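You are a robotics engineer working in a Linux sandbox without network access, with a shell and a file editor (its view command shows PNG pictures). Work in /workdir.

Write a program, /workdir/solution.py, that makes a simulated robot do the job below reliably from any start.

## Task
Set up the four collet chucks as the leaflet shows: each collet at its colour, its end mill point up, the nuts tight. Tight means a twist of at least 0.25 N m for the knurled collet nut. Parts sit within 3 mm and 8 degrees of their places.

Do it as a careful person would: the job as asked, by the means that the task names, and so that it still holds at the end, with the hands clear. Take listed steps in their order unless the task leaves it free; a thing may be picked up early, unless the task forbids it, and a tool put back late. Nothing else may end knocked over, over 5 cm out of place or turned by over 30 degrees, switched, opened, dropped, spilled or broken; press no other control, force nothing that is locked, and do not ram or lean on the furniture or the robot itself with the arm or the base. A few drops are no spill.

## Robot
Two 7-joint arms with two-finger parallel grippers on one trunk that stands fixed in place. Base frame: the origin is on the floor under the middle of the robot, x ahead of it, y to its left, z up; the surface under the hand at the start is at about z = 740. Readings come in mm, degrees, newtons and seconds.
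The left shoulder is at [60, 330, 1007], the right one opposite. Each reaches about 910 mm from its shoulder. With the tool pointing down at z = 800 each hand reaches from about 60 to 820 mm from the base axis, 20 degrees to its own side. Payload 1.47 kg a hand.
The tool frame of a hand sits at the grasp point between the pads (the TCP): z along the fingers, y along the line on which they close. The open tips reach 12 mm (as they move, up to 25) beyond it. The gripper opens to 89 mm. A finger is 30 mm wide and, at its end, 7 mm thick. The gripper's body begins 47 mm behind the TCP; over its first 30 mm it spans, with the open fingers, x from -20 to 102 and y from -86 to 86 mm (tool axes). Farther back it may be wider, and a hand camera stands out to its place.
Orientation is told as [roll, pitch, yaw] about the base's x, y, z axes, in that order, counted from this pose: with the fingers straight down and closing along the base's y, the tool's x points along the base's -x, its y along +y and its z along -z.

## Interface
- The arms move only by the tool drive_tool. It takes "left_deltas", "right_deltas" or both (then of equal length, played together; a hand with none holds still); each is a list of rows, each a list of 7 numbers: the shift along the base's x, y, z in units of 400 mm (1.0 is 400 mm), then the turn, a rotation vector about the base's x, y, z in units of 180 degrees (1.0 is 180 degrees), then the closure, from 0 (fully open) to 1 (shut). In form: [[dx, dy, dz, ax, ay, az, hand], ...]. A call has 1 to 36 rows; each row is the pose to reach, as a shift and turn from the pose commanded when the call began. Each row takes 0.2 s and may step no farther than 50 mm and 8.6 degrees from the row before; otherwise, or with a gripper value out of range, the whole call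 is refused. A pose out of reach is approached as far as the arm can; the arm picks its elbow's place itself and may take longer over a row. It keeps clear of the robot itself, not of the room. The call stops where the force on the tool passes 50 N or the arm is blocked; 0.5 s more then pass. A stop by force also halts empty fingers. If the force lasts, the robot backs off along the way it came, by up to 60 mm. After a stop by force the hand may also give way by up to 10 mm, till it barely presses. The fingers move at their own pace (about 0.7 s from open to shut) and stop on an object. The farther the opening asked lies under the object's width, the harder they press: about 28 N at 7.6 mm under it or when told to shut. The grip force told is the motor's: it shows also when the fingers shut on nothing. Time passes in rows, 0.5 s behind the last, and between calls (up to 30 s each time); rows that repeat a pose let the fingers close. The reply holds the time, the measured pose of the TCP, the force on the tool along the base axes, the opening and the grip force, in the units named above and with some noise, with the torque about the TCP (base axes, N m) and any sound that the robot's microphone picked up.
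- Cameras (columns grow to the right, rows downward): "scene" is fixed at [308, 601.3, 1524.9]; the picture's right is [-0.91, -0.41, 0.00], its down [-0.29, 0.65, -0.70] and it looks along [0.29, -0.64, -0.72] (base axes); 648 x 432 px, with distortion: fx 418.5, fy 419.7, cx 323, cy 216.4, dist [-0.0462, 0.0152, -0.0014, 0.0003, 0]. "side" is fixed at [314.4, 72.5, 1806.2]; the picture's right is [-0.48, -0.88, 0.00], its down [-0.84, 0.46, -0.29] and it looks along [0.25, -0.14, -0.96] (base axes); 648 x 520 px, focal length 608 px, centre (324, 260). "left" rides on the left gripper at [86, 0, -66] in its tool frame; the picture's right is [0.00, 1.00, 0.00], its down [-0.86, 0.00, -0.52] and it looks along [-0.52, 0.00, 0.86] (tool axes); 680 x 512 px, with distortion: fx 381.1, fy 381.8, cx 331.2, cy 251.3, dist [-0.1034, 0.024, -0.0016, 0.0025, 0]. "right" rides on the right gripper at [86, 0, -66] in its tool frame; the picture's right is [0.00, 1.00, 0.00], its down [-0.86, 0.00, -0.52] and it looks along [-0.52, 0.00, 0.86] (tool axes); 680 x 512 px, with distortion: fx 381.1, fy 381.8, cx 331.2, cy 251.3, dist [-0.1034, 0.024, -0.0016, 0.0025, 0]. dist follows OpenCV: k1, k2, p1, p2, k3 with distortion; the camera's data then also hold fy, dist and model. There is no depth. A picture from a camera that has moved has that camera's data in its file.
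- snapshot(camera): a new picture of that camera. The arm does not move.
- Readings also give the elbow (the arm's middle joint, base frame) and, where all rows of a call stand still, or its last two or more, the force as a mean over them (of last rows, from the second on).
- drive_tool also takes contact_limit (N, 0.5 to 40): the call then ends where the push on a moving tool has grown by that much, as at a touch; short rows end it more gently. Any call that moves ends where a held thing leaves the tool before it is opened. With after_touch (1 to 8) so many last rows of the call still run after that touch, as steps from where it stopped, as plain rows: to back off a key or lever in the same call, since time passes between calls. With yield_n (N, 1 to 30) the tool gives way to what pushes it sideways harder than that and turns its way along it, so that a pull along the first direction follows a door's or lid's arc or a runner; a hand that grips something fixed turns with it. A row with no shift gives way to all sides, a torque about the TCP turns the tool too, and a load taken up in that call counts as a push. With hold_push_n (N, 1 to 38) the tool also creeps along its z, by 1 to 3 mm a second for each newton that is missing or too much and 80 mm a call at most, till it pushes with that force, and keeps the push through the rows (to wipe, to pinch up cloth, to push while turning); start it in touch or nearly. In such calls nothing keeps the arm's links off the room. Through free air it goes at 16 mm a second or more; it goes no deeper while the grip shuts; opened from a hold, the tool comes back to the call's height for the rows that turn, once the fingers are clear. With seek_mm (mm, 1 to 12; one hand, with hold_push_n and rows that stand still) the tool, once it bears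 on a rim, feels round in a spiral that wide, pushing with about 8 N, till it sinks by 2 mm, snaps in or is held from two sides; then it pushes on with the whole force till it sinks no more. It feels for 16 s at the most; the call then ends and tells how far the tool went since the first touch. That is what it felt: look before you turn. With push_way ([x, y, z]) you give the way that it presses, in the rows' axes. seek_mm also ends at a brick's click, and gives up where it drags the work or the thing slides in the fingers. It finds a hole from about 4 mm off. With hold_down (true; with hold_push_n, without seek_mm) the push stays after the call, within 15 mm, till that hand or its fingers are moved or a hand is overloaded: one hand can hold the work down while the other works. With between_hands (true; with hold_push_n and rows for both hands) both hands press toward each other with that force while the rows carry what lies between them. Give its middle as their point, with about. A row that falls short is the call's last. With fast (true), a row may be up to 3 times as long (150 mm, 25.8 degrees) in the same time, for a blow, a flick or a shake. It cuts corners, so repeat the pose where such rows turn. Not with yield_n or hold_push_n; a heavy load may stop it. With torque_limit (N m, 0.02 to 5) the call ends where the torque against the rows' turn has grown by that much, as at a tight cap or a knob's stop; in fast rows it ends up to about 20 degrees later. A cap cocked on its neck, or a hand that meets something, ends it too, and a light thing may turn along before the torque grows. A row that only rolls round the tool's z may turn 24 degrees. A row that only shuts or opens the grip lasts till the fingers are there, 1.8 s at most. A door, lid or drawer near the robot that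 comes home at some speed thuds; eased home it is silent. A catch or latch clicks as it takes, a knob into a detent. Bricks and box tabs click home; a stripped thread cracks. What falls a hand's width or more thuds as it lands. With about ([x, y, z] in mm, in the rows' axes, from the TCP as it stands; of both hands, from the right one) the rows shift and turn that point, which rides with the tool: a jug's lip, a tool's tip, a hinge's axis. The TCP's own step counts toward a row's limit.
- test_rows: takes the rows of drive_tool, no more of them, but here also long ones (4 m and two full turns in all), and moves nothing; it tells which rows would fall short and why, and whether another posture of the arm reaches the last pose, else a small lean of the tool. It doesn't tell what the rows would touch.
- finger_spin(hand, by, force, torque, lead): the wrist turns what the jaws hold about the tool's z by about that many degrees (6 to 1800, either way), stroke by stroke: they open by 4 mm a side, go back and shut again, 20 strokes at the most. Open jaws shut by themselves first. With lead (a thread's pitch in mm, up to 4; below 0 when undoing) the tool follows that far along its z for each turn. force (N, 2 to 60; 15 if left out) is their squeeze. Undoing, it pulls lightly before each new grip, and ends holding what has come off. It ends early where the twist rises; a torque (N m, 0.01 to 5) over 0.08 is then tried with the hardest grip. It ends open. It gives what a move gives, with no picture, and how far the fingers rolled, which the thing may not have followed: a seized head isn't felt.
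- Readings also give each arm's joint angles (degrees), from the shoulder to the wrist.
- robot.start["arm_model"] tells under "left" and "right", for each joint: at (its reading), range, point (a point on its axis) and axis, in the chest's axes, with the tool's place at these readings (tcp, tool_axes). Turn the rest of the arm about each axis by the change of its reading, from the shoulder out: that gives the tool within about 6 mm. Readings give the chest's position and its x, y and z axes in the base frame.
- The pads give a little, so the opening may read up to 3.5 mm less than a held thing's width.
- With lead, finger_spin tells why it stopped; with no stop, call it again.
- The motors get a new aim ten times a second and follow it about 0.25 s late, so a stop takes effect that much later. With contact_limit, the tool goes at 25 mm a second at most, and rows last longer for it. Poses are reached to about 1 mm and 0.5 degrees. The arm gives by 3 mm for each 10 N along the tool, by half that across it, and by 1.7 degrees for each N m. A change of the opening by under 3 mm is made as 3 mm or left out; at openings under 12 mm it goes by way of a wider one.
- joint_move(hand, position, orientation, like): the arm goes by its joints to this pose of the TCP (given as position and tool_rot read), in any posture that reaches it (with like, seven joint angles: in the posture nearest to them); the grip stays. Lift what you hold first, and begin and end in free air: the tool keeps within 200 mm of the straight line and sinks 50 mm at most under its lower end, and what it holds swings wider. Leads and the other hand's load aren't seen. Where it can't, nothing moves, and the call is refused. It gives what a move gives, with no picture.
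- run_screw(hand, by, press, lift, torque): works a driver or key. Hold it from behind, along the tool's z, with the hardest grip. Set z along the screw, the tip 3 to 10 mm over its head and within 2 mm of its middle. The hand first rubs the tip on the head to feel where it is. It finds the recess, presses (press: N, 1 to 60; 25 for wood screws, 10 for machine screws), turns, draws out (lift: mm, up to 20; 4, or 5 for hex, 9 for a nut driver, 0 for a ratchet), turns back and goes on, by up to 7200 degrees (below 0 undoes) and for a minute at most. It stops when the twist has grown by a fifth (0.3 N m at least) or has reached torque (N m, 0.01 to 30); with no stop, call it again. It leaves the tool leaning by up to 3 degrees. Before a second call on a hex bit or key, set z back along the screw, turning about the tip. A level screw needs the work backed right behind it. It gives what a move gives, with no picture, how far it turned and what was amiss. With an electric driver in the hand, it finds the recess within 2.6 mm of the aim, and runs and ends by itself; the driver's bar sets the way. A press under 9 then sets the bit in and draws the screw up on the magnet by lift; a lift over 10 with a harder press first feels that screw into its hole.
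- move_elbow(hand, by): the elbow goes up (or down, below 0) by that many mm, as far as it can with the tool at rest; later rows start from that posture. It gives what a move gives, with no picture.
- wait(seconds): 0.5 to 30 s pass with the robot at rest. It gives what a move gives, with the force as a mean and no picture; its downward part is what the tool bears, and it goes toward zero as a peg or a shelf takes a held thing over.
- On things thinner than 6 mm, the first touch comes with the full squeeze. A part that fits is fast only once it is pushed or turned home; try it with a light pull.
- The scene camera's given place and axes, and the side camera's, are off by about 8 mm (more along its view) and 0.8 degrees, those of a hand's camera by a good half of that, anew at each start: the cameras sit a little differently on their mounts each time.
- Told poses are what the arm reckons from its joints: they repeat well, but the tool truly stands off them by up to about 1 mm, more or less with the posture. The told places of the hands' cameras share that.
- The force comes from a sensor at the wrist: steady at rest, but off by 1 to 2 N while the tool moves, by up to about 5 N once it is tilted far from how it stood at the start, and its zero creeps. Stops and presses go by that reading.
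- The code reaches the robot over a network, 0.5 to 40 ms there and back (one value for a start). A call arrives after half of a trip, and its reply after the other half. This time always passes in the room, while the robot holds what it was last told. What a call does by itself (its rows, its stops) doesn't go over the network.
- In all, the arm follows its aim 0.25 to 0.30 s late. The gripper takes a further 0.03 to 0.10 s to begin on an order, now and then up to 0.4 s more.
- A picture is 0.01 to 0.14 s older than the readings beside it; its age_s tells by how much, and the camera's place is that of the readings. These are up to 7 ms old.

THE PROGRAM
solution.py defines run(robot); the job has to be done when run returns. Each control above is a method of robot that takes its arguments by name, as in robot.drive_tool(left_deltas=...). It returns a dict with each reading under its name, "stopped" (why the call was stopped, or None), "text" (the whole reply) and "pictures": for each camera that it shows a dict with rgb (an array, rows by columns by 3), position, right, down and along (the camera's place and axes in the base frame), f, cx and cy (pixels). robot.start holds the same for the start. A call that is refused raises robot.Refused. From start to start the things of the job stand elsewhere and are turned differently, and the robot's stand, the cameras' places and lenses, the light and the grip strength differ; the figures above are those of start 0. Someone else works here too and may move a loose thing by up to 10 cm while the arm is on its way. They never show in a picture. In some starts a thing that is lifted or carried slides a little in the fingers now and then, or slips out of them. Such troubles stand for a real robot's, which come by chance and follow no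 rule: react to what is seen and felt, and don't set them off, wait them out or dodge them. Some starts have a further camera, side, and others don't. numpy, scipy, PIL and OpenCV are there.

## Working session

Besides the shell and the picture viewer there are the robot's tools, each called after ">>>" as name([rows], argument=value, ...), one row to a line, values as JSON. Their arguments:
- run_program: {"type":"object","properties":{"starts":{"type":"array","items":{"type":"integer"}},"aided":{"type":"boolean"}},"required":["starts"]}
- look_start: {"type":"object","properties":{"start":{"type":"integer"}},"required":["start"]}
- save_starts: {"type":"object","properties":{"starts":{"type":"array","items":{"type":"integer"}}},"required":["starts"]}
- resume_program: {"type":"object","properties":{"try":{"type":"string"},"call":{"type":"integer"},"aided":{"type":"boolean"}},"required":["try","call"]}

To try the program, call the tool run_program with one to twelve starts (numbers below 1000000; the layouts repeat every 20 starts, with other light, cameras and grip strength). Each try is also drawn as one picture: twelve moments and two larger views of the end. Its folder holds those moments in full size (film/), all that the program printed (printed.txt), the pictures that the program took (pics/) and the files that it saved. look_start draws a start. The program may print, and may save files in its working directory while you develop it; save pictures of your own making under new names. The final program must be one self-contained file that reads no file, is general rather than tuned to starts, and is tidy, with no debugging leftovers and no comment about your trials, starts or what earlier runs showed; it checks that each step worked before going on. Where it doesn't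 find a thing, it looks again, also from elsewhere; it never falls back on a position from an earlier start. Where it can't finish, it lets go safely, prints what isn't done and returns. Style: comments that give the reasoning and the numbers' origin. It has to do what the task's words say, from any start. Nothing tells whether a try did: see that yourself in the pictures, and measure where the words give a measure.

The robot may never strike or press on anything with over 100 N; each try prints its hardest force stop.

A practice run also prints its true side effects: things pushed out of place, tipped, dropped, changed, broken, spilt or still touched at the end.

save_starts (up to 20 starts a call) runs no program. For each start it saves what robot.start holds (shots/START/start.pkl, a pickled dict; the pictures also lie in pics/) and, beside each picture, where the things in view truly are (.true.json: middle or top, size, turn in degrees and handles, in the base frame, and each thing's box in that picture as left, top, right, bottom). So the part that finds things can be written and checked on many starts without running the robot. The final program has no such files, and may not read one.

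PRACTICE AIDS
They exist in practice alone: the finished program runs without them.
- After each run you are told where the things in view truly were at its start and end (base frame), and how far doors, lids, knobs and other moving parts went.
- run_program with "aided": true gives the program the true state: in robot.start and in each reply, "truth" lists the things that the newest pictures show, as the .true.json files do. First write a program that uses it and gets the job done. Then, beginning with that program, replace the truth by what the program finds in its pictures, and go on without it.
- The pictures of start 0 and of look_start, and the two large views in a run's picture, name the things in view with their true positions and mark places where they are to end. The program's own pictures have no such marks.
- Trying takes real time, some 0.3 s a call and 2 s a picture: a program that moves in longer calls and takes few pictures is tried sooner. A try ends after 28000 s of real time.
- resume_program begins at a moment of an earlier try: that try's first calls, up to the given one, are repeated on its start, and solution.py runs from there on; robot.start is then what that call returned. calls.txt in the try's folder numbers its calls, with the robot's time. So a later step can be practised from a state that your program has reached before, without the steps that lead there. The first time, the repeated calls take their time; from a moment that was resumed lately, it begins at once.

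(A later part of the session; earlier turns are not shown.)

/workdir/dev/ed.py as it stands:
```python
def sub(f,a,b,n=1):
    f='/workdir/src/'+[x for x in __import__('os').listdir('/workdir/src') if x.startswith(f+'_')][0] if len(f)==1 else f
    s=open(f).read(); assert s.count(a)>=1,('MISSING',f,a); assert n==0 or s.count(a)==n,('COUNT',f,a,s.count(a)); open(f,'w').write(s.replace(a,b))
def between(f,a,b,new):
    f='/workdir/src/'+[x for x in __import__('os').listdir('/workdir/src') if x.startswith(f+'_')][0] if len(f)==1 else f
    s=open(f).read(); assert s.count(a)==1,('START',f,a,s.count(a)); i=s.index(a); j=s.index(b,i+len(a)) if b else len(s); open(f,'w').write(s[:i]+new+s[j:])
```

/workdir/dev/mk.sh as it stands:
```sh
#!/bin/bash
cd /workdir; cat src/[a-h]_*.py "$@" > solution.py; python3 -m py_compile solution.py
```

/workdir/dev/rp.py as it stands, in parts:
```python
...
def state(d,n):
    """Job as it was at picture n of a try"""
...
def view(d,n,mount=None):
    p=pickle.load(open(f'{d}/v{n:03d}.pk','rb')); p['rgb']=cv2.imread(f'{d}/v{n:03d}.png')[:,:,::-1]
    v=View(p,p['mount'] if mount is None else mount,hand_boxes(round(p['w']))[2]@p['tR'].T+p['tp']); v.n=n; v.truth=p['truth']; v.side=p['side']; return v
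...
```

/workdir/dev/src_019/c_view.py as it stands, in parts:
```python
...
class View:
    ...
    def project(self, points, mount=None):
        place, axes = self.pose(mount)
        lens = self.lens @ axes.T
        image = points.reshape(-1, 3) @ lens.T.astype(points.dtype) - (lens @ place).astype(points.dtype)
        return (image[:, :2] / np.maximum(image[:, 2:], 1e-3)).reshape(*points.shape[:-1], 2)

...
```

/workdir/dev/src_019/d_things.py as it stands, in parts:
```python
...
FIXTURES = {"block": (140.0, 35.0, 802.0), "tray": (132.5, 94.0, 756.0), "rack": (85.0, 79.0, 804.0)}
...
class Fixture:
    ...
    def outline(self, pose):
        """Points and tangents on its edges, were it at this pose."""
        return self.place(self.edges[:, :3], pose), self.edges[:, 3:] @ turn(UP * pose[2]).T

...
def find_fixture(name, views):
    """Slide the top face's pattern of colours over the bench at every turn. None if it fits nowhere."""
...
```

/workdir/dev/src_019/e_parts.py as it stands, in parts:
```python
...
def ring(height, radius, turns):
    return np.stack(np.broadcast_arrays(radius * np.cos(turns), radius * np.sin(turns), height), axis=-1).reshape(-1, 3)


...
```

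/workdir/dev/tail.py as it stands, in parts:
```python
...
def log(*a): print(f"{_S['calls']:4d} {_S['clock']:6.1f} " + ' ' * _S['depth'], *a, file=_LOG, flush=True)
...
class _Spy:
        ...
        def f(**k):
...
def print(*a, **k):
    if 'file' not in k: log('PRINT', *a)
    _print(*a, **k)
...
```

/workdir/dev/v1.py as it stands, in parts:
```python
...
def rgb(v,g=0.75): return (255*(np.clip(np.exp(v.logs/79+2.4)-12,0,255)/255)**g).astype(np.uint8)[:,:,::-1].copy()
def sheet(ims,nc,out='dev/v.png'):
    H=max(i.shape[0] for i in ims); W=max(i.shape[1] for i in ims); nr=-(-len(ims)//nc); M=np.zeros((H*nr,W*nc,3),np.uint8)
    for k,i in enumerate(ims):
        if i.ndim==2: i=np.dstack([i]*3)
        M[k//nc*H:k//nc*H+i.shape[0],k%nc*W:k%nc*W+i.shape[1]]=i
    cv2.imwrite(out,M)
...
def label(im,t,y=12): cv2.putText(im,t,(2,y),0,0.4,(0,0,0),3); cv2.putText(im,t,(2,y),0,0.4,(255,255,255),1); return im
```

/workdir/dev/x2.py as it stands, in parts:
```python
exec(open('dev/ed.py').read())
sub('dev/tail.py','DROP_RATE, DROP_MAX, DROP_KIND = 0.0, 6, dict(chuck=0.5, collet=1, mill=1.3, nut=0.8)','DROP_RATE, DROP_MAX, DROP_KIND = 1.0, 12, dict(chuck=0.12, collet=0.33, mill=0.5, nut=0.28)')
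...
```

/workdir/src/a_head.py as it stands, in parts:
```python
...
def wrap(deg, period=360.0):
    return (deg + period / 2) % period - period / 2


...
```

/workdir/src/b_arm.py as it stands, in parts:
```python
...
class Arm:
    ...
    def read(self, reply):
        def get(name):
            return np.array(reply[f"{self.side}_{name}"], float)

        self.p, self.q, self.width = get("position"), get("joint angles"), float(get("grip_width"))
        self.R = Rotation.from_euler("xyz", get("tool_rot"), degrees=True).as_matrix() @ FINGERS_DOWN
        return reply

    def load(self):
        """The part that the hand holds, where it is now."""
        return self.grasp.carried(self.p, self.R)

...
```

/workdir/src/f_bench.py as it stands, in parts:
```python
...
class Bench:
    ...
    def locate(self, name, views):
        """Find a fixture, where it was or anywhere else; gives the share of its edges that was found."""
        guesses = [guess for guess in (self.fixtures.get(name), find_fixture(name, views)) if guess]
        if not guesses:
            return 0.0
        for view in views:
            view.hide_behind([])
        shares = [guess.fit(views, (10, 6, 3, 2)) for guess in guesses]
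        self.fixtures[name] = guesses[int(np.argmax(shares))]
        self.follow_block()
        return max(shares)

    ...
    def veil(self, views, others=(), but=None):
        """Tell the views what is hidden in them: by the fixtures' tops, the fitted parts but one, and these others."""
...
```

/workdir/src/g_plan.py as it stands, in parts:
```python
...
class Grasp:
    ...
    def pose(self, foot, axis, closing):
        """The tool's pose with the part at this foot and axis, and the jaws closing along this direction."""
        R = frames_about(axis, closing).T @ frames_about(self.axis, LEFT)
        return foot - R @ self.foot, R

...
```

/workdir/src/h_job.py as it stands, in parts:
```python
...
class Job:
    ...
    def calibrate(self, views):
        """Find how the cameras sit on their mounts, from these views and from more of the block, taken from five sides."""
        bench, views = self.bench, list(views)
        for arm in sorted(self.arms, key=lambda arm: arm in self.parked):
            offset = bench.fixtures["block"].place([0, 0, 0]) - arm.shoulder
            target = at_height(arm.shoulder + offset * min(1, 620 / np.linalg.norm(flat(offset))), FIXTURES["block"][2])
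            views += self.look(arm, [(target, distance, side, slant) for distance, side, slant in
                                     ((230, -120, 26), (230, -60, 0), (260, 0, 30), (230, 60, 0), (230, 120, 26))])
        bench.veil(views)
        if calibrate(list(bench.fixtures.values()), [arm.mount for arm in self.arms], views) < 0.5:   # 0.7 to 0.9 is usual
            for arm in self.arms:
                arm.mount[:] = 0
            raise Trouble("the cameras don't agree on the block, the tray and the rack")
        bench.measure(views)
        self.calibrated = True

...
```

```bash
cd /workdir && grep -n "locate\|calibrate\|measure\|take_stock" runs/025_start165/log.txt | cut -c1-260; grep "unmoved.*tray" runs/025_start165/log.txt | head; export OMP_NUM_THREADS=1 OPENBLAS_NUM_THREADS=1; cat > dev/q.py <<'EOF'
exec(open('/workdir/dev/rp.py').read())
d='runs/025_start165'
ims=[]
for n in (10,24,25,63):
    J,B,a,p=state(d,max(n,26)); v=view(d,n,p['mount']); im=rgb(v); print(n,p['side'],B.fixtures['tray'].pose)
    for q in v.project(B.fixtures['tray'].outline(None)[0]): cv2.circle(im,(int(np.clip(q[0],-9,999)),int(np.clip(q[1],-9,999))),1,(0,255,255),-1)
    ims.append(label(im[36:-36,36:-36].copy(),str(n)))
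sheet(ims,2)
EOF
python3 dev/q.py
```

```text
5:  38   45.9   locate = 0.30 block[556.9 -40.  344.1] 
6:  38   45.9   locate = 0.34 tray[ 630.2 -373.2   90.9] 
7:  38   45.9   locate = 0.30 rack[617.9 197.9  87.4] 
8:  38   45.9   measure = None [ 248. -656.] [950. 556.] 
9:  38   45.9   calibrate (v0 v1 v2 v3 v4)
11:  62   77.2    calibrate = 0.82
12:  62   77.2    measure = None [ 252. -668.] [950. 548.] 
15:  71   95.3   take_stock = None <blue collet [ 636.7 -413.9  763. ] t0 s1.01> <red collet [ 636.8 -346.1  763. ] t0 s0.95> <nut [ 556.2 -580.   751. ] t0 s0.86> <nut [ 571.1 -278.2  767. ] t0 s0.83> <nut [ 494.2 -408.1  751. ] t0 s0.83> <nut [ 571.  -346.2 
32:  88  158.5     drive_tool {'hold_push_n': 5, 'torque_limit': 0.25} [465.1, -9.7, 851.2] F [-0.2, -0.2, -5.2] M [0.03, -0.03, 0.01] w 31.5 stopped in row 10 (left hand): the torque grew by the amount asked; the commanded pose is now the measured one   
53: 107  194.2     drive_tool {'hold_push_n': 5, 'torque_limit': 0.25} [532.7, -29.6, 852.1] F [0.0, -0.4, -5.1] M [0.02, -0.16, -0.01] w 31.2 stopped in row 16 (left hand): the torque grew by the amount asked; the commanded pose is now the measured one   
73: 125  222.6     drive_tool {'hold_push_n': 5, 'torque_limit': 0.25} [600.1, -48.3, 851.4] F [-0.8, 0.0, -5.0] M [-0.01, -0.16, 0.01] w 31.2 stopped in row 23 (left hand): the torque grew by the amount asked; the commanded pose is now the measured one   
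82: 141  243.1    take_stock = None <blue collet [ 636.7 -413.9  763. ] t0 s1.01> <red collet [ 636.8 -346.1  763. ] t0 s0.95> <nut [ 556.2 -580.   751. ] t0 s0.86> <nut [ 571.1 -278.2  767. ] t0 s0.83> <nut [ 494.2 -408.1  751. ] t0 s0.83> <nut [ 571.  -346.2
96: 158  275.2     drive_tool {'hold_push_n': 5, 'torque_limit': 0.25} [666.1, -70.3, 849.6] F [0.9, 0.1, -5.0] M [0.05, 0.06, 0.04] w 31.5 stopped in row 30 (right hand): the torque grew by the amount asked; the commanded pose is now the measured one   
105: 171  293.1    take_stock = None <blue collet [ 636.7 -413.9  763. ] t0 s1.01> <nut [ 556.2 -580.   751. ] t0 s0.86> <nut [ 571.1 -278.2  767. ] t0 s0.83> <nut [ 494.2 -408.1  751. ] t0 s0.83> <nut [ 571.  -346.2  767. ] t0 s0.82> <green collet [ 636.7 -27
124: 200  334.2    take_stock = None <blue collet [ 636.7 -413.9  763. ] t0 s1.01> <nut [ 556.2 -580.   751. ] t0 s0.86> <nut [ 571.1 -278.2  767. ] t0 s0.83> <nut [ 494.2 -408.1  751. ] t0 s0.83> <nut [ 571.  -346.2  767. ] t0 s0.82> <green collet [ 636.7 -27
142: 225  368.8    take_stock = None <blue collet [ 636.7 -413.9  763. ] t0 s1.01> <nut [ 556.2 -580.   751. ] t0 s0.86> <nut [ 571.1 -278.2  767. ] t0 s0.83> <nut [ 494.2 -408.1  751. ] t0 s0.83> <nut [ 571.  -346.2  767. ] t0 s0.82> <green mill [ 696.7 -482.
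161: 247  399.9    take_stock = None <nut [ 556.2 -580.   751. ] t0 s0.86> <nut [ 571.1 -278.2  767. ] t0 s0.83> <nut [ 494.2 -408.1  751. ] t0 s0.83> <nut [ 571.  -346.2  767. ] t0 s0.82> <green mill [ 696.7 -482.   782. ] t0 s0.80> <yellow mill [ 696.9 -278.
171: 285  440.5   locate = 0.86 block[566.6 -39.8 343.7] 
172: 285  440.5   locate = 0.85 tray[ 634.7 -379.9   90.1] 
173: 285  440.5   locate = 0.61 rack[616.9 200.8  87.6] 
175: 295  456.5   take_stock = None <nut [ 494.  -408.1  751. ] t0 s0.86> <nut [ 556.2 -579.7  751. ] t0 s0.84> | weakest 0.54 missing {} cpu2.8
311: 454  826.9    take_stock = None <nut [ 556.2 -579.7  751. ] t0 s0.84> <nut [ 494.  -408.2  751. ] t0 s0.78> | weakest 9.00 missing {} 
339: 500  965.1    take_stock = None <nut [ 555.9 -580.2  751. ] t0 s0.72> | weakest 9.00 missing {} 
 174  298.9    unmoved = True tray v45 0.45 d[-0.5 -0.1 -0. ] 
 228  374.4    unmoved = True tray v57 0.45 d[-0.  -0.2  0. ] 
 250  405.3    unmoved = False tray v63 0.39 d[-0.3 -1.2 -0. ] 
 298  464.2    unmoved = True tray v81 0.82 d[-0.1 -0.4 -0. ] 
 314  488.1    unmoved = True tray v84 0.83 d[ 0.  -0.6 -0.1] 
 330  507.0    unmoved = True tray v87 0.72 d[-0.1 -0.1 -0. ] 
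 345  525.9    unmoved = True tray v90 0.82 d[ 0.5 -0.8 -0. ] 
 361  546.3    unmoved = True tray v93 0.82 d[-0.  -0.2 -0. ] 
 378  568.3    unmoved = True tray v96 0.86 d[ 0.3  0.1 -0. ] 
 413  689.5    unmoved = True tray v102 0.86 d[ 0.1 -0.3 -0. ] 
10 right [ 634.84 -368.61   90.06]Traceback (most recent call last):
  File "/workdir/dev/q.py", line 6, in <module>
    for q in v.project(B.fixtures['tray'].outline(None)[0]): cv2.circle(im,(int(np.clip(q[0],-9,999)),int(np.clip(q[1],-9,999))),1,(0,255,255),-1)
                       ~~~~~~~~~~~~~~~~~~~~~~~~~~^^^^^^
  File "d_things", line 71, in outline
TypeError: 'NoneType' object is not subscriptable
```

View /workdir/dev/v.png

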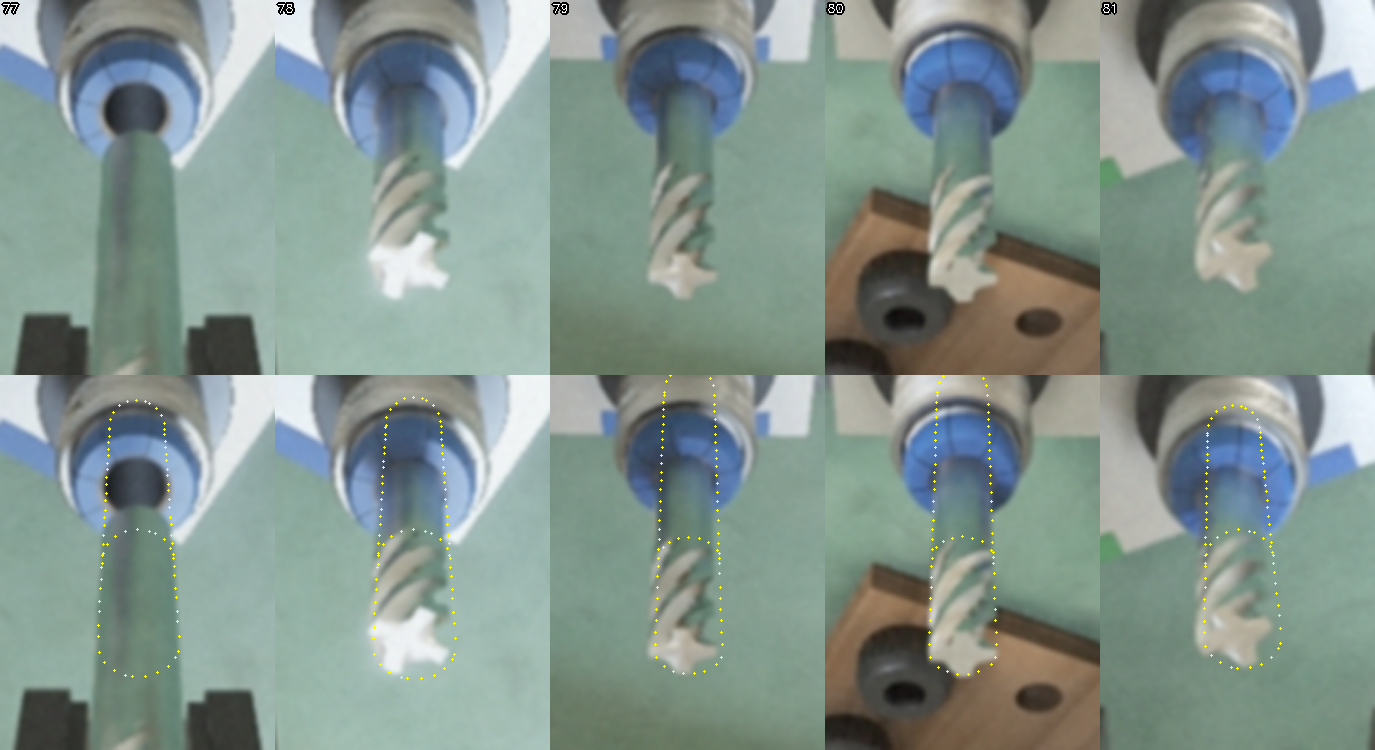

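```bash
cd /workdir && export OMP_NUM_THREADS=1 OPENBLAS_NUM_THREADS=1; cat > dev/q.py <<'EOF'
exec(open('/workdir/dev/rp.py').read())
from multiprocessing import Pool
def one(d):
    c=int([l for l in open(d+'/log.txt') if 'calibrate = ' in l][0].split()[0]); ns=[n for n in range(30) if pickle.load(open(f'{d}/v{n:03d}.pk','rb'))['calls']<=c]
    M={'left':np.zeros(6),'right':np.zeros(6)}
    V=[view(d,n,M[pickle.load(open(f'{d}/v{n:03d}.pk','rb'))['side']]) for n in ns]; B=Bench(); out=[d[5:]]
    for name in FIXTURES: B.locate(name,V[:14])
    last=None
    for k in range(3):
        t=time.process_time()
        if k: [B.locate(name,V) for name in FIXTURES]
        B.veil(V); s=calibrate(list(B.fixtures.values()),list(M.values()),V)
        now=np.concatenate([*(f.pose for f in B.fixtures.values()),*M.values()])
        if last is not None:
            ch=now-last; ch[[5,8]]=wrap(ch[[5,8]],180); out.append(f'fix{np.abs(ch[:9]).max():.2f} mnt{np.abs(ch[9:]).max():.2f}')
        out.append(f'{s:.2f} t{time.process_time()-t:.0f}'); last=now
    return ' '.join(out)
with Pool(2) as P: print('\n'.join(P.map(one,sorted(glob.glob('runs/02[25]_*')),1)))
EOF
time python3 dev/q.py
```

```text
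022_start141 0.82 t3 fix0.02 mnt0.03 0.82 t4 fix0.01 mnt0.03 0.82 t3
022_start145 0.79 t3 fix0.01 mnt0.00 0.79 t4 fix0.01 mnt0.01 0.79 t4
022_start146 0.81 t3 fix0.05 mnt0.02 0.81 t4 fix0.01 mnt0.01 0.81 t3
022_start148 0.77 t3 fix0.01 mnt0.02 0.77 t4 fix0.03 mnt0.03 0.77 t3
022_start149 0.75 t3 fix0.03 mnt0.01 0.75 t4 fix0.01 mnt0.01 0.75 t4
022_start150 0.87 t3 fix0.01 mnt0.01 0.87 t4 fix0.01 mnt0.01 0.87 t3
022_start153 0.85 t3 fix0.10 mnt0.01 0.85 t4 fix0.13 mnt0.02 0.85 t4
022_start157 0.83 t3 fix0.01 mnt0.01 0.83 t4 fix0.01 mnt0.02 0.83 t4
025_start160 0.83 t3 fix0.01 mnt0.04 0.83 t4 fix0.01 mnt0.01 0.83 t4
025_start161 0.75 t3 fix0.02 mnt0.03 0.75 t4 fix0.02 mnt0.02 0.75 t4
025_start162 0.85 t3 fix0.02 mnt0.02 0.85 t4 fix0.00 mnt0.01 0.85 t4
025_start163 0.76 t3 fix0.01 mnt0.04 0.76 t4 fix3.49 mnt0.03 0.78 t4
025_start164 0.78 t3 fix0.03 mnt0.02 0.78 t4 fix0.03 mnt0.03 0.78 t4
025_start165 0.82 t3 fix10.54 mnt0.36 0.87 t4 fix0.03 mnt0.01 0.87 t4
025_start166 0.85 t3 fix0.01 mnt0.03 0.85 t4 fix0.01 mnt0.02 0.85 t4
025_start167 0.85 t3 fix0.01 mnt0.01 0.85 t4 fix0.00 mnt0.01 0.85 t4
025_start168 0.82 t3 fix0.00 mnt0.02 0.82 t4 fix0.00 mnt0.01 0.82 t4
025_start169 0.77 t3 fix0.01 mnt0.01 0.77 t4 fix0.01 mnt0.01 0.77 t4
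real	1m55.158s
user	3m45.328s
sys	0m1.827s
```

```bash
cd /workdir && export OMP_NUM_THREADS=1 OPENBLAS_NUM_THREADS=1; python3 - <<'EOF'
exec(open('dev/ed.py').read())
sub('f','''        guesses = [guess for guess in (self.fixtures.get(name), find_fixture(name, views)) if guess]
''','''        # The lower edge of a side face is easily taken for the upper one, so the fit comes in from all sides.
        guesses = [Fixture(name, guess.pose + shift) for guess in (self.fixtures.get(name), find_fixture(name, views)) if guess
                   for shift in (np.zeros(3), *ring(0, 8, np.radians(guess.pose[2] + np.arange(45, 360, 90))))]
''')
sub('h','''        bench.veil(views)
        if calibrate(list(bench.fixtures.values()), [arm.mount for arm in self.arms], views) < 0.5:   # 0.7 to 0.9 is usual
''','''        for _ in range(2):   # with the cameras still off, a fixture may have been fitted to the wrong edges
            bench.veil(views)
            share = calibrate(list(bench.fixtures.values()), [arm.mount for arm in self.arms], views)
            for name in FIXTURES:
                bench.locate(name, views)
        if share < 0.5:   # 0.7 to 0.9 is usual
''')
s=open('dev/q.py').read()
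s=s.replace("        if k: [B.locate(name,V) for name in FIXTURES]\n","").replace("list(M.values()),V)\n","list(M.values()),V); [B.locate(name,V) for name in FIXTURES]\n")
open('dev/q.py','w').write(s)
EOF
grep -n 'fixtures\["block"\]' src/h_job.py | head -20; time python3 dev/q.py
```

```text
84:            offset = bench.fixtures["block"].place([0, 0, 0]) - arm.shoulder
135:        block = self.bench.fixtures["block"]
149:            block = self.bench.fixtures["block"]
152:        block = self.bench.fixtures["block"]
313:        bench, block, kind = self.bench, self.bench.fixtures["block"], arm.grasp.part.shape.kind
356:        bench, block, kind = self.bench, self.bench.fixtures["block"], part.shape.kind
396:        block, width = self.bench.fixtures["block"], nut.shape.holds[0].width
022_start141 0.82 t5 fix0.02 mnt0.02 0.82 t5 fix0.02 mnt0.01 0.82 t5
022_start145 0.79 t5 fix0.01 mnt0.01 0.79 t5 fix0.02 mnt0.01 0.79 t5
022_start146 0.81 t5 fix0.07 mnt0.02 0.81 t5 fix0.05 mnt0.02 0.81 t5
022_start148 0.77 t5 fix0.01 mnt0.04 0.77 t5 fix0.01 mnt0.01 0.77 t5
022_start149 0.75 t5 fix0.01 mnt0.01 0.75 t5 fix0.10 mnt0.01 0.75 t5
022_start150 0.87 t5 fix0.01 mnt0.01 0.87 t5 fix0.01 mnt0.01 0.87 t5
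022_start153 0.85 t5 fix2.63 mnt0.01 0.85 t5 fix2.66 mnt0.02 0.85 t5
022_start157 0.83 t5 fix0.23 mnt0.02 0.83 t5 fix0.26 mnt0.02 0.83 t5
025_start160 0.82 t6 fix0.14 mnt0.02 0.83 t5 fix0.01 mnt0.00 0.83 t5
025_start161 0.75 t6 fix0.07 mnt0.02 0.75 t5 fix0.02 mnt0.01 0.75 t5
025_start162 0.85 t5 fix0.02 mnt0.01 0.85 t5 fix0.02 mnt0.01 0.85 t5
025_start163 0.76 t5 fix0.01 mnt0.04 0.76 t6 fix0.03 mnt0.04 0.78 t5
025_start164 0.78 t5 fix0.01 mnt0.01 0.78 t6 fix0.04 mnt0.02 0.78 t5
025_start165 0.82 t6 fix0.29 mnt0.36 0.87 t6 fix0.07 mnt0.01 0.87 t5
025_start166 0.85 t5 fix0.02 mnt0.01 0.85 t5 fix0.01 mnt0.01 0.85 t5
025_start167 0.85 t6 fix0.02 mnt0.01 0.85 t5 fix0.02 mnt0.01 0.84 t5
025_start168 0.82 t5 fix0.35 mnt0.00 0.82 t5 fix0.01 mnt0.01 0.82 t5
025_start169 0.77 t5 fix0.13 mnt0.01 0.77 t5 fix0.01 mnt0.01 0.77 t5
real	2m58.641s
user	5m32.103s
sys	0m2.039s
```

```bash
cd /workdir && rm -rf runs/015_* runs/021_* runs/016_start{4,6,12,13,19} && dev/mk.sh dev/tail.py && python3 -c "import solution"
```

```text
(no output)
```

>>> run_program(starts=[170,171,172,173,174,175,176,177,178,179])

```text
start 170: the program ran to its end; ended at 1292 s after 550 calls; force stops 0; side effects: none; picture: runs/026_start170/film.png
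truly, at the start (base frame, mm): setting block middle [561.0, 6.0, 774.0], turned 15.0 degrees; collet chuck middle [507.0, 340.0, 808.0], turned 90.0 degrees; red collet middle [587.0, -296.0, 763.0], turned 90.0 degrees; six millimetre end mill middle [647.0, -364.0, 774.0], turned 90.0 degrees; collet chuck middle [507.0, 260.0, 808.0], turned -180.0 degrees; yellow collet middle [665.0, -506.0, 757.0], turned -164.0 degrees; eight millimetre end mill middle [647.0, -228.0, 777.0], turned 90.0 degrees; collet chuck middle [587.0, 341.0, 808.0], turned -180.0 degrees; green collet middle [587.0, -228.0, 763.0], turned 90.0 degrees; ten millimetre end mill middle [647.0, -432.0, 782.0], turned 90.0 degrees; collet chuck middle [654.0, 155.0, 792.0], turned 96.0 degrees; blue collet middle [587.0, -364.0, 763.0], turned 90.0 degrees; twelve millimetre end mill middle [647.0, -296.0, 787.0], turned 90.0 degrees; knurled collet nut middle [521.0, -228.0, 767.0], turned 90.0 degrees; knurled collet nut middle [521.0, -296.0, 767.0], turned 90.0 degrees; knurled collet nut middle [437.0, -399.0, 751.0], turned 3.0 degrees
truly, at the end (base frame, mm): setting block middle [561.0, 6.0, 774.0], turned 15.0 degrees; collet chuck middle [595.0, 14.0, 806.0], turned -164.0 degrees; red collet middle [460.0, -21.0, 850.0], turned 113.0 degrees; six millimetre end mill middle [460.0, -21.0, 861.0], turned -168.0 degrees; collet chuck middle [460.0, -21.0, 806.0], turned -166.0 degrees; yellow collet middle [528.0, -3.0, 850.0], turned -164.0 degrees; eight millimetre end mill middle [528.0, -3.0, 864.0], turned 119.0 degrees; collet chuck middle [527.0, -3.0, 806.0], turned -164.0 degrees; green collet middle [595.0, 14.0, 850.0], turned 136.0 degrees; ten millimetre end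 mill middle [595.0, 14.0, 869.0], turned 145.0 degrees; collet chuck middle [663.0, 32.0, 806.0], turned -167.0 degrees; blue collet middle [663.0, 32.0, 850.0], turned 163.0 degrees; twelve millimetre end mill middle [663.0, 32.0, 874.0], turned 146.0 degrees; knurled collet nut middle [460.0, -21.0, 861.0], turned 44.0 degrees; knurled collet nut middle [527.0, -3.0, 861.0], turned 46.0 degrees; knurled collet nut middle [663.0, 32.0, 861.0], turned -89.0 degrees
nut for the green socket: the nut doesn't go into the green socket; looking again
The red chuck is set up.
The yellow chuck is set up.
The green chuck is set up.
The blue chuck is set up.

start 171: the program ran to its end; ended at 1221 s after 618 calls; force stops 0; side effects: none; picture: runs/026_start171/film.png
truly, at the start (base frame, mm): setting block middle [601.0, -143.0, 774.0], turned 3.0 degrees; collet chuck middle [579.0, 262.0, 808.0], turned 90.0 degrees; red collet middle [637.0, -346.0, 763.0], turned 90.0 degrees; six millimetre end mill middle [697.0, -414.0, 774.0], turned 90.0 degrees; collet chuck middle [477.0, 236.0, 792.0], turned -143.0 degrees; yellow collet middle [777.0, -396.0, 757.0], turned -108.0 degrees; eight millimetre end mill middle [697.0, -278.0, 777.0], turned 90.0 degrees; collet chuck middle [659.0, 262.0, 808.0], turned -180.0 degrees; green collet middle [637.0, -278.0, 763.0], turned 90.0 degrees; ten millimetre end mill middle [697.0, -482.0, 782.0], turned 90.0 degrees; collet chuck middle [659.0, 182.0, 808.0], turned 90.0 degrees; blue collet middle [637.0, -414.0, 763.0], turned 90.0 degrees; twelve millimetre end mill middle [697.0, -346.0, 787.0], turned 90.0 degrees; knurled collet nut middle [571.0, -278.0, 767.0], turned 90.0 degrees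; knurled collet nut middle [571.0, -346.0, 767.0], turned 90.0 degrees; knurled collet nut middle [509.0, -365.0, 751.0], turned 25.0 degrees
truly, at the end (base frame, mm): setting block middle [601.0, -143.0, 774.0], turned 3.0 degrees; collet chuck middle [566.0, -146.0, 806.0], turned 3.0 degrees; red collet middle [496.0, -150.0, 850.0], turned 26.0 degrees; six millimetre end mill middle [496.0, -150.0, 861.0], turned 144.0 degrees; collet chuck middle [706.0, -137.0, 806.0], turned -177.0 degrees; yellow collet middle [566.0, -146.0, 850.0], turned -77.0 degrees; eight millimetre end mill middle [566.0, -146.0, 864.0], turned 85.0 degrees; collet chuck middle [636.0, -141.0, 806.0], turned 5.0 degrees; green collet middle [636.0, -142.0, 850.0], turned -179.0 degrees; ten millimetre end mill middle [636.0, -141.0, 869.0], turned 123.0 degrees; collet chuck middle [496.0, -150.0, 806.0], turned -175.0 degrees; blue collet middle [706.0, -137.0, 850.0], turned 92.0 degrees; twelve millimetre end mill middle [706.0, -137.0, 874.0], turned 99.0 degrees; knurled collet nut middle [496.0, -150.0, 861.0], turned 94.0 degrees; knurled collet nut middle [566.0, -146.0, 861.0], turned 29.0 degrees; knurled collet nut middle [636.0, -141.0, 861.0], turned -32.0 degrees
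collet for the red socket: the part slipped out of the right hand; looking again
collet for the blue socket: the part slipped out of the right hand; looking again
The red chuck is set up.
The yellow chuck is set up.
The green chuck is set up.
The blue chuck is set up.

start 172: the program ran to its end; ended at 1054 s after 487 calls; force stops 0; side effects: none; picture: runs/026_start172/film.png
truly, at the start (base frame, mm): setting block middle [586.0, 91.0, 774.0], turned 10.0 degrees; collet chuck middle [571.0, 425.0, 808.0], turned 95.0 degrees; red collet middle [637.0, -196.0, 763.0], turned 90.0 degrees; six millimetre end mill middle [697.0, -264.0, 774.0], turned 90.0 degrees; collet chuck middle [506.0, 315.0, 763.0], turned -75.0 degrees; yellow collet middle [771.0, -371.0, 757.0], turned 120.0 degrees; eight millimetre end mill middle [697.0, -128.0, 777.0], turned 90.0 degrees; collet chuck middle [651.0, 433.0, 808.0], turned -175.0 degrees; green collet middle [637.0, -128.0, 763.0], turned 90.0 degrees; ten millimetre end mill middle [697.0, -332.0, 782.0], turned 90.0 degrees; collet chuck middle [658.0, 353.0, 808.0], turned 95.0 degrees; blue collet middle [637.0, -264.0, 763.0], turned 90.0 degrees; twelve millimetre end mill middle [697.0, -196.0, 787.0], turned 90.0 degrees; knurled collet nut middle [571.0, -128.0, 767.0], turned 90.0 degrees; knurled collet nut middle [570.0, -210.0, 767.0], turned -101.0 degrees; knurled collet nut middle [553.0, -285.0, 767.0], turned -74.0 degrees
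truly, at the end (base frame, mm): setting block middle [586.0, 91.0, 774.0], turned 10.0 degrees; collet chuck middle [552.0, 85.0, 806.0], turned -169.0 degrees; red collet middle [483.0, 73.0, 850.0], turned 114.0 degrees; six millimetre end mill middle [483.0, 73.0, 861.0], turned 176.0 degrees; collet chuck middle [690.0, 108.0, 806.0], turned -169.0 degrees; yellow collet middle [552.0, 85.0, 850.0], turned -154.0 degrees; eight millimetre end mill middle [552.0, 85.0, 864.0], turned 113.0 degrees; collet chuck middle [483.0, 73.0, 806.0], turned -171.0 degrees; green collet middle [621.0, 96.0, 850.0], turned 127.0 degrees; ten millimetre end mill middle [621.0, 96.0, 869.0], turned 157.0 degrees; collet chuck middle [621.0, 97.0, 806.0], turned -170.0 degrees; blue collet middle [690.0, 108.0, 850.0], turned 160.0 degrees; twelve millimetre end mill middle [690.0, 108.0, 874.0], turned 144.0 degrees; knurled collet nut middle [483.0, 73.0, 861.0], turned 86.0 degrees; knurled collet nut middle [621.0, 97.0, 861.0], turned -100.0 degrees; knurled collet nut middle [552.0, 85.0, 861.0], turned -140.0 degrees
The red chuck is set up.
The yellow chuck is set up.
The green chuck is set up.
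The blue chuck is set up.

start 173: the program ran to its end; ended at 1020 s after 470 calls; force stops 0; side effects: none; picture: runs/026_start173/film.png
truly, at the start (base frame, mm): setting block middle [511.0, -25.0, 774.0], turned 6.0 degrees; collet chuck middle [529.0, 381.0, 808.0], turned 87.0 degrees; red collet middle [587.0, -246.0, 763.0], turned 90.0 degrees; six millimetre end mill middle [647.0, -314.0, 774.0], turned 90.0 degrees; collet chuck middle [443.0, 331.0, 792.0], turned -179.0 degrees; yellow collet middle [641.0, -444.0, 757.0], turned -69.0 degrees; eight millimetre end mill middle [647.0, -178.0, 777.0], turned 90.0 degrees; collet chuck middle [609.0, 377.0, 808.0], turned 177.0 degrees; green collet middle [583.0, -133.0, 757.0], turned -112.0 degrees; ten millimetre end mill middle [647.0, -382.0, 782.0], turned 90.0 degrees; collet chuck middle [605.0, 298.0, 808.0], turned 87.0 degrees; blue collet middle [587.0, -314.0, 763.0], turned 90.0 degrees; twelve millimetre end mill middle [647.0, -246.0, 787.0], turned 90.0 degrees; knurled collet nut middle [521.0, -178.0, 767.0], turned 90.0 degrees; knurled collet nut middle [521.0, -246.0, 767.0], turned 90.0 degrees; knurled collet nut middle [492.0, -333.0, 767.0], turned 34.0 degrees
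truly, at the end (base frame, mm): setting block middle [511.0, -25.0, 774.0], turned 6.0 degrees; collet chuck middle [476.0, -29.0, 806.0], turned 7.0 degrees; red collet middle [406.0, -36.0, 850.0], turned 120.0 degrees; six millimetre end mill middle [407.0, -36.0, 861.0], turned -168.0 degrees; collet chuck middle [615.0, -15.0, 806.0], turned -173.0 degrees; yellow collet middle [476.0, -29.0, 850.0], turned -97.0 degrees; eight millimetre end mill middle [476.0, -29.0, 864.0], turned 95.0 degrees; collet chuck middle [406.0, -36.0, 806.0], turned -173.0 degrees; green collet middle [546.0, -22.0, 850.0], turned -49.0 degrees; ten millimetre end mill middle [546.0, -22.0, 869.0], turned 124.0 degrees; collet chuck middle [546.0, -22.0, 806.0], turned -173.0 degrees; blue collet middle [615.0, -16.0, 850.0], turned -175.0 degrees; twelve millimetre end mill middle [615.0, -16.0, 874.0], turned 110.0 degrees; knurled collet nut middle [406.0, -36.0, 861.0], turned 163.0 degrees; knurled collet nut middle [476.0, -29.0, 861.0], turned 65.0 degrees; knurled collet nut middle [615.0, -15.0, 861.0], turned 7.0 degrees
The red chuck is set up.
The yellow chuck is set up.
The green chuck is set up.
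The blue chuck is set up.

start 174: the program ran to its end; ended at 1076 s after 515 calls; force stops 0; side effects: none; picture: runs/026_start174/film.png
truly, at the start (base frame, mm): setting block middle [597.0, 43.0, 774.0], turned -78.0 degrees; collet chuck middle [560.0, 361.0, 808.0], turned 98.0 degrees; red collet middle [634.0, -242.0, 763.0], turned 87.0 degrees; six millimetre end mill middle [690.0, -314.0, 774.0], turned 87.0 degrees; collet chuck middle [572.0, 282.0, 808.0], turned -172.0 degrees; yellow collet middle [725.0, -451.0, 757.0], turned -105.0 degrees; eight millimetre end mill middle [698.0, -178.0, 777.0], turned 87.0 degrees; collet chuck middle [640.0, 373.0, 808.0], turned -172.0 degrees; green collet middle [638.0, -174.0, 763.0], turned 87.0 degrees; ten millimetre end mill middle [686.0, -381.0, 782.0], turned 87.0 degrees; collet chuck middle [651.0, 293.0, 808.0], turned 98.0 degrees; blue collet middle [630.0, -310.0, 763.0], turned 87.0 degrees; twelve millimetre end mill middle [694.0, -246.0, 787.0], turned 87.0 degrees; knurled collet nut middle [572.0, -170.0, 767.0], turned 87.0 degrees; knurled collet nut middle [577.0, -231.0, 767.0], turned -85.0 degrees; knurled collet nut middle [518.0, -302.0, 760.0], turned 74.0 degrees
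truly, at the end (base frame, mm): setting block middle [597.0, 43.0, 774.0], turned -78.0 degrees; collet chuck middle [590.0, 77.0, 806.0], turned 103.0 degrees; red collet middle [575.0, 145.0, 850.0], turned -180.0 degrees; six millimetre end mill middle [575.0, 145.0, 861.0], turned 126.0 degrees; collet chuck middle [605.0, 9.0, 806.0], turned -79.0 degrees; yellow collet middle [590.0, 77.0, 850.0], turned -62.0 degrees; eight millimetre end mill middle [590.0, 77.0, 864.0], turned 138.0 degrees; collet chuck middle [575.0, 145.0, 806.0], turned 103.0 degrees; green collet middle [605.0, 8.0, 850.0], turned 131.0 degrees; ten millimetre end mill middle [604.0, 8.0, 869.0], turned -179.0 degrees; collet chuck middle [619.0, -60.0, 806.0], turned 101.0 degrees; blue collet middle [619.0, -60.0, 850.0], turned 157.0 degrees; twelve millimetre end mill middle [619.0, -60.0, 874.0], turned 153.0 degrees; knurled collet nut middle [575.0, 145.0, 861.0], turned 36.0 degrees; knurled collet nut middle [590.0, 77.0, 861.0], turned -71.0 degrees; knurled collet nut middle [619.0, -60.0, 861.0], turned 135.0 degrees
nut for the yellow socket: the nut isn't where it was; looking again
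The red chuck is set up.
The yellow chuck is set up.
The green chuck is set up.
The blue chuck is set up.

start 175: the program ran to its end; ended at 1336 s after 643 calls; force stops 0; side effects: none; picture: runs/026_start175/film.png
truly, at the start (base frame, mm): setting block middle [668.0, 116.0, 774.0], turned 88.0 degrees; collet chuck middle [580.0, 410.0, 808.0], turned 90.0 degrees; red collet middle [637.0, -196.0, 763.0], turned 90.0 degrees; six millimetre end mill middle [697.0, -264.0, 774.0], turned 90.0 degrees; collet chuck middle [506.0, 288.0, 792.0], turned 132.0 degrees; yellow collet middle [613.0, -423.0, 757.0], turned 117.0 degrees; eight millimetre end mill middle [697.0, -128.0, 777.0], turned 90.0 degrees; collet chuck middle [660.0, 410.0, 808.0], turned 180.0 degrees; green collet middle [637.0, -128.0, 763.0], turned 90.0 degrees; ten millimetre end mill middle [697.0, -332.0, 782.0], turned 90.0 degrees; collet chuck middle [660.0, 330.0, 808.0], turned 90.0 degrees; blue collet middle [637.0, -264.0, 763.0], turned 90.0 degrees; twelve millimetre end mill middle [697.0, -196.0, 787.0], turned 90.0 degrees; knurled collet nut middle [571.0, -128.0, 767.0], turned 90.0 degrees; knurled collet nut middle [571.0, -196.0, 767.0], turned 90.0 degrees; knurled collet nut middle [498.0, -285.0, 751.0], turned -120.0 degrees
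truly, at the end (base frame, mm): setting block middle [668.0, 116.0, 774.0], turned 88.0 degrees; collet chuck middle [667.0, 81.0, 806.0], turned 90.0 degrees; red collet middle [665.0, 11.0, 850.0], turned 179.0 degrees; six millimetre end mill middle [665.0, 11.0, 861.0], turned 118.0 degrees; collet chuck middle [670.0, 221.0, 806.0], turned 90.0 degrees; yellow collet middle [666.0, 81.0, 850.0], turned 130.0 degrees; eight millimetre end mill middle [666.0, 81.0, 864.0], turned 130.0 degrees; collet chuck middle [665.0, 11.0, 806.0], turned -90.0 degrees; green collet middle [669.0, 151.0, 850.0], turned 132.0 degrees; ten millimetre end mill middle [669.0, 152.0, 869.0], turned 162.0 degrees; collet chuck middle [669.0, 151.0, 806.0], turned 90.0 degrees; blue collet middle [671.0, 221.0, 850.0], turned 180.0 degrees; twelve millimetre end mill middle [671.0, 221.0, 874.0], turned 72.0 degrees; knurled collet nut middle [665.0, 11.0, 861.0], turned 106.0 degrees; knurled collet nut middle [667.0, 81.0, 861.0], turned 29.0 degrees; knurled collet nut middle [669.0, 151.0, 861.0], turned -172.0 degrees
collet for the yellow socket: the part slipped out of the right hand; looking again
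collet for the yellow socket: the part slipped out of the right hand; looking again
The red chuck is set up.
The yellow chuck is set up.
The green chuck is set up.
The blue chuck is set up.

start 176: the program ran to its end; ended at 1025 s after 488 calls; force stops 0; side effects: none; picture: runs/026_start176/film.png
truly, at the start (base frame, mm): setting block middle [508.0, 37.0, 774.0], turned -171.0 degrees; collet chuck middle [520.0, 320.0, 808.0], turned 87.0 degrees; red collet middle [587.0, -296.0, 763.0], turned 90.0 degrees; six millimetre end mill middle [647.0, -364.0, 774.0], turned 90.0 degrees; collet chuck middle [361.0, 219.0, 763.0], turned 84.0 degrees; yellow collet middle [720.0, -456.0, 757.0], turned -169.0 degrees; eight millimetre end mill middle [647.0, -228.0, 777.0], turned 90.0 degrees; collet chuck middle [600.0, 317.0, 808.0], turned 177.0 degrees; green collet middle [587.0, -228.0, 763.0], turned 90.0 degrees; ten millimetre end mill middle [647.0, -432.0, 782.0], turned 90.0 degrees; collet chuck middle [596.0, 237.0, 808.0], turned 87.0 degrees; blue collet middle [587.0, -364.0, 763.0], turned 90.0 degrees; twelve millimetre end mill middle [647.0, -296.0, 787.0], turned 90.0 degrees; knurled collet nut middle [521.0, -228.0, 767.0], turned 90.0 degrees; knurled collet nut middle [521.0, -296.0, 767.0], turned 90.0 degrees; knurled collet nut middle [453.0, -393.0, 751.0], turned 163.0 degrees
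truly, at the end (base frame, mm): setting block middle [508.0, 37.0, 774.0], turned -171.0 degrees; collet chuck middle [543.0, 42.0, 806.0], turned -169.0 degrees; red collet middle [612.0, 53.0, 850.0], turned 129.0 degrees; six millimetre end mill middle [612.0, 53.0, 861.0], turned 144.0 degrees; collet chuck middle [405.0, 19.0, 806.0], turned 11.0 degrees; yellow collet middle [543.0, 42.0, 850.0], turned 168.0 degrees; eight millimetre end mill middle [543.0, 42.0, 864.0], turned 113.0 degrees; collet chuck middle [612.0, 53.0, 806.0], turned -169.0 degrees; green collet middle [474.0, 30.0, 850.0], turned -146.0 degrees; ten millimetre end mill middle [474.0, 30.0, 869.0], turned 143.0 degrees; collet chuck middle [474.0, 31.0, 806.0], turned -170.0 degrees; blue collet middle [405.0, 19.0, 850.0], turned 131.0 degrees; twelve millimetre end mill middle [404.0, 19.0, 874.0], turned 139.0 degrees; knurled collet nut middle [612.0, 53.0, 861.0], turned 101.0 degrees; knurled collet nut middle [543.0, 42.0, 861.0], turned 53.0 degrees; knurled collet nut middle [474.0, 31.0, 861.0], turned 109.0 degrees
The red chuck is set up.
The yellow chuck is set up.
The green chuck is set up.
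The blue chuck is set up.

start 177: the program ran to its end; ended at 959 s after 436 calls; force stops 0; side effects: none; picture: runs/026_start177/film.png
truly, at the start (base frame, mm): setting block middle [514.0, 4.0, 774.0], turned 48.0 degrees; collet chuck middle [516.0, 298.0, 808.0], turned 94.0 degrees; red collet middle [587.0, -296.0, 763.0], turned 90.0 degrees; six millimetre end mill middle [647.0, -364.0, 774.0], turned 90.0 degrees; collet chuck middle [521.0, 218.0, 808.0], turned -176.0 degrees; yellow collet middle [587.0, -432.0, 763.0], turned 90.0 degrees; eight millimetre end mill middle [647.0, -228.0, 777.0], turned 90.0 degrees; collet chuck middle [595.0, 303.0, 808.0], turned -176.0 degrees; green collet middle [587.0, -228.0, 763.0], turned 90.0 degrees; ten millimetre end mill middle [647.0, -432.0, 782.0], turned 90.0 degrees; collet chuck middle [601.0, 223.0, 808.0], turned 94.0 degrees; blue collet middle [587.0, -364.0, 763.0], turned 90.0 degrees; twelve millimetre end mill middle [647.0, -296.0, 787.0], turned 90.0 degrees; knurled collet nut middle [521.0, -228.0, 767.0], turned 90.0 degrees; knurled collet nut middle [521.0, -296.0, 767.0], turned 90.0 degrees; knurled collet nut middle [456.0, -378.0, 751.0], turned 170.0 degrees
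truly, at the end (base frame, mm): setting block middle [514.0, 4.0, 774.0], turned 48.0 degrees; collet chuck middle [537.0, 30.0, 806.0], turned 50.0 degrees; red collet middle [445.0, -74.0, 850.0], turned -151.0 degrees; six millimetre end mill middle [445.0, -74.0, 861.0], turned 125.0 degrees; collet chuck middle [491.0, -22.0, 806.0], turned -130.0 degrees; yellow collet middle [492.0, -22.0, 850.0], turned -130.0 degrees; eight millimetre end mill middle [492.0, -22.0, 864.0], turned 105.0 degrees; collet chuck middle [445.0, -74.0, 806.0], turned -130.0 degrees; green collet middle [537.0, 30.0, 850.0], turned -166.0 degrees; ten millimetre end mill middle [537.0, 31.0, 869.0], turned 132.0 degrees; collet chuck middle [584.0, 83.0, 806.0], turned -130.0 degrees; blue collet middle [584.0, 83.0, 850.0], turned 179.0 degrees; twelve millimetre end mill middle [584.0, 82.0, 874.0], turned 119.0 degrees; knurled collet nut middle [445.0, -74.0, 861.0], turned 49.0 degrees; knurled collet nut middle [491.0, -22.0, 861.0], turned 76.0 degrees; knurled collet nut middle [537.0, 30.0, 861.0], turned 154.0 degrees
The red chuck is set up.
The yellow chuck is set up.
The green chuck is set up.
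The blue chuck is set up.

start 178: the program ran to its end; ended at 1026 s after 497 calls; force stops 0; side effects: none; picture: runs/026_start178/film.png
truly, at the start (base frame, mm): setting block middle [569.0, -74.0, 774.0], turned -6.0 degrees; collet chuck middle [562.0, 254.0, 808.0], turned 92.0 degrees; red collet middle [638.0, -334.0, 763.0], turned 89.0 degrees; six millimetre end mill middle [696.0, -403.0, 774.0], turned 89.0 degrees; collet chuck middle [565.0, 174.0, 808.0], turned -178.0 degrees; yellow collet middle [635.0, -470.0, 763.0], turned 89.0 degrees; eight millimetre end mill middle [700.0, -267.0, 777.0], turned 89.0 degrees; collet chuck middle [642.0, 257.0, 808.0], turned -178.0 degrees; green collet middle [658.0, -224.0, 757.0], turned -134.0 degrees; ten millimetre end mill middle [695.0, -471.0, 782.0], turned 89.0 degrees; collet chuck middle [709.0, 39.0, 763.0], turned -172.0 degrees; blue collet middle [636.0, -402.0, 763.0], turned 89.0 degrees; twelve millimetre end mill middle [698.0, -335.0, 787.0], turned 89.0 degrees; knurled collet nut middle [586.0, -244.0, 767.0], turned -25.0 degrees; knurled collet nut middle [572.0, -332.0, 767.0], turned 89.0 degrees; knurled collet nut middle [490.0, -392.0, 751.0], turned 59.0 degrees
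truly, at the end (base frame, mm): setting block middle [569.0, -74.0, 774.0], turned -6.0 degrees; collet chuck middle [534.0, -71.0, 806.0], turned 176.0 degrees; red collet middle [464.0, -64.0, 850.0], turned 114.0 degrees; six millimetre end mill middle [464.0, -64.0, 861.0], turned -143.0 degrees; collet chuck middle [464.0, -64.0, 806.0], turned -4.0 degrees; yellow collet middle [534.0, -71.0, 850.0], turned 140.0 degrees; eight millimetre end mill middle [534.0, -71.0, 864.0], turned 97.0 degrees; collet chuck middle [604.0, -78.0, 806.0], turned -6.0 degrees; green collet middle [604.0, -79.0, 850.0], turned -97.0 degrees; ten millimetre end mill middle [604.0, -78.0, 869.0], turned 136.0 degrees; collet chuck middle [673.0, -85.0, 806.0], turned 174.0 degrees; blue collet middle [673.0, -85.0, 850.0], turned -159.0 degrees; twelve millimetre end mill middle [673.0, -85.0, 874.0], turned 127.0 degrees; knurled collet nut middle [604.0, -78.0, 861.0], turned -79.0 degrees; knurled collet nut middle [464.0, -64.0, 861.0], turned 172.0 degrees; knurled collet nut middle [534.0, -71.0, 861.0], turned -8.0 degrees
The red chuck is set up.
The yellow chuck is set up.
The green chuck is set up.
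The blue chuck is set up.

start 179: the program ran to its end; ended at 1398 s after 677 calls; force stops 0; side effects: none; picture: runs/026_start179/film.png
truly, at the start (base frame, mm): setting block middle [606.0, -3.0, 774.0], turned -4.0 degrees; collet chuck middle [580.0, 360.0, 808.0], turned 90.0 degrees; red collet middle [637.0, -242.0, 763.0], turned 88.0 degrees; six millimetre end mill middle [694.0, -312.0, 774.0], turned 88.0 degrees; collet chuck middle [496.0, 307.0, 792.0], turned 11.0 degrees; yellow collet middle [679.0, -456.0, 757.0], turned -83.0 degrees; eight millimetre end mill middle [699.0, -176.0, 777.0], turned 88.0 degrees; collet chuck middle [660.0, 360.0, 808.0], turned 180.0 degrees; green collet middle [639.0, -174.0, 763.0], turned 88.0 degrees; ten millimetre end mill middle [692.0, -380.0, 782.0], turned 88.0 degrees; collet chuck middle [660.0, 280.0, 808.0], turned 90.0 degrees; blue collet middle [634.0, -310.0, 763.0], turned 88.0 degrees; twelve millimetre end mill middle [697.0, -244.0, 787.0], turned 88.0 degrees; knurled collet nut middle [573.0, -172.0, 767.0], turned 88.0 degrees; knurled collet nut middle [557.0, -278.0, 767.0], turned -81.0 degrees; knurled collet nut middle [509.0, -340.0, 751.0], turned 101.0 degrees
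truly, at the end (base frame, mm): setting block middle [570.0, -27.0, 774.0], turned -4.0 degrees; collet chuck middle [536.0, -25.0, 806.0], turned -2.0 degrees; red collet middle [466.0, -21.0, 850.0], turned 111.0 degrees; six millimetre end mill middle [466.0, -21.0, 861.0], turned 142.0 degrees; collet chuck middle [675.0, -34.0, 806.0], turned -2.0 degrees; yellow collet middle [536.0, -25.0, 850.0], turned -93.0 degrees; eight millimetre end mill middle [536.0, -25.0, 864.0], turned 85.0 degrees; collet chuck middle [466.0, -21.0, 806.0], turned 177.0 degrees; green collet middle [605.0, -30.0, 850.0], turned -160.0 degrees; ten millimetre end mill middle [606.0, -30.0, 869.0], turned 122.0 degrees; collet chuck middle [605.0, -30.0, 806.0], turned 178.0 degrees; blue collet middle [675.0, -35.0, 850.0], turned 153.0 degrees; twelve millimetre end mill middle [675.0, -35.0, 874.0], turned 107.0 degrees; knurled collet nut middle [466.0, -21.0, 861.0], turned 94.0 degrees; knurled collet nut middle [675.0, -34.0, 861.0], turned 138.0 degrees; knurled collet nut middle [605.0, -30.0, 861.0], turned 51.0 degrees
mill for the yellow socket: the mill isn't seen in the yellow socket; looking again
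The red chuck is set up.
The yellow chuck is set up.
The green chuck is set up.
The blue chuck is set up.
```

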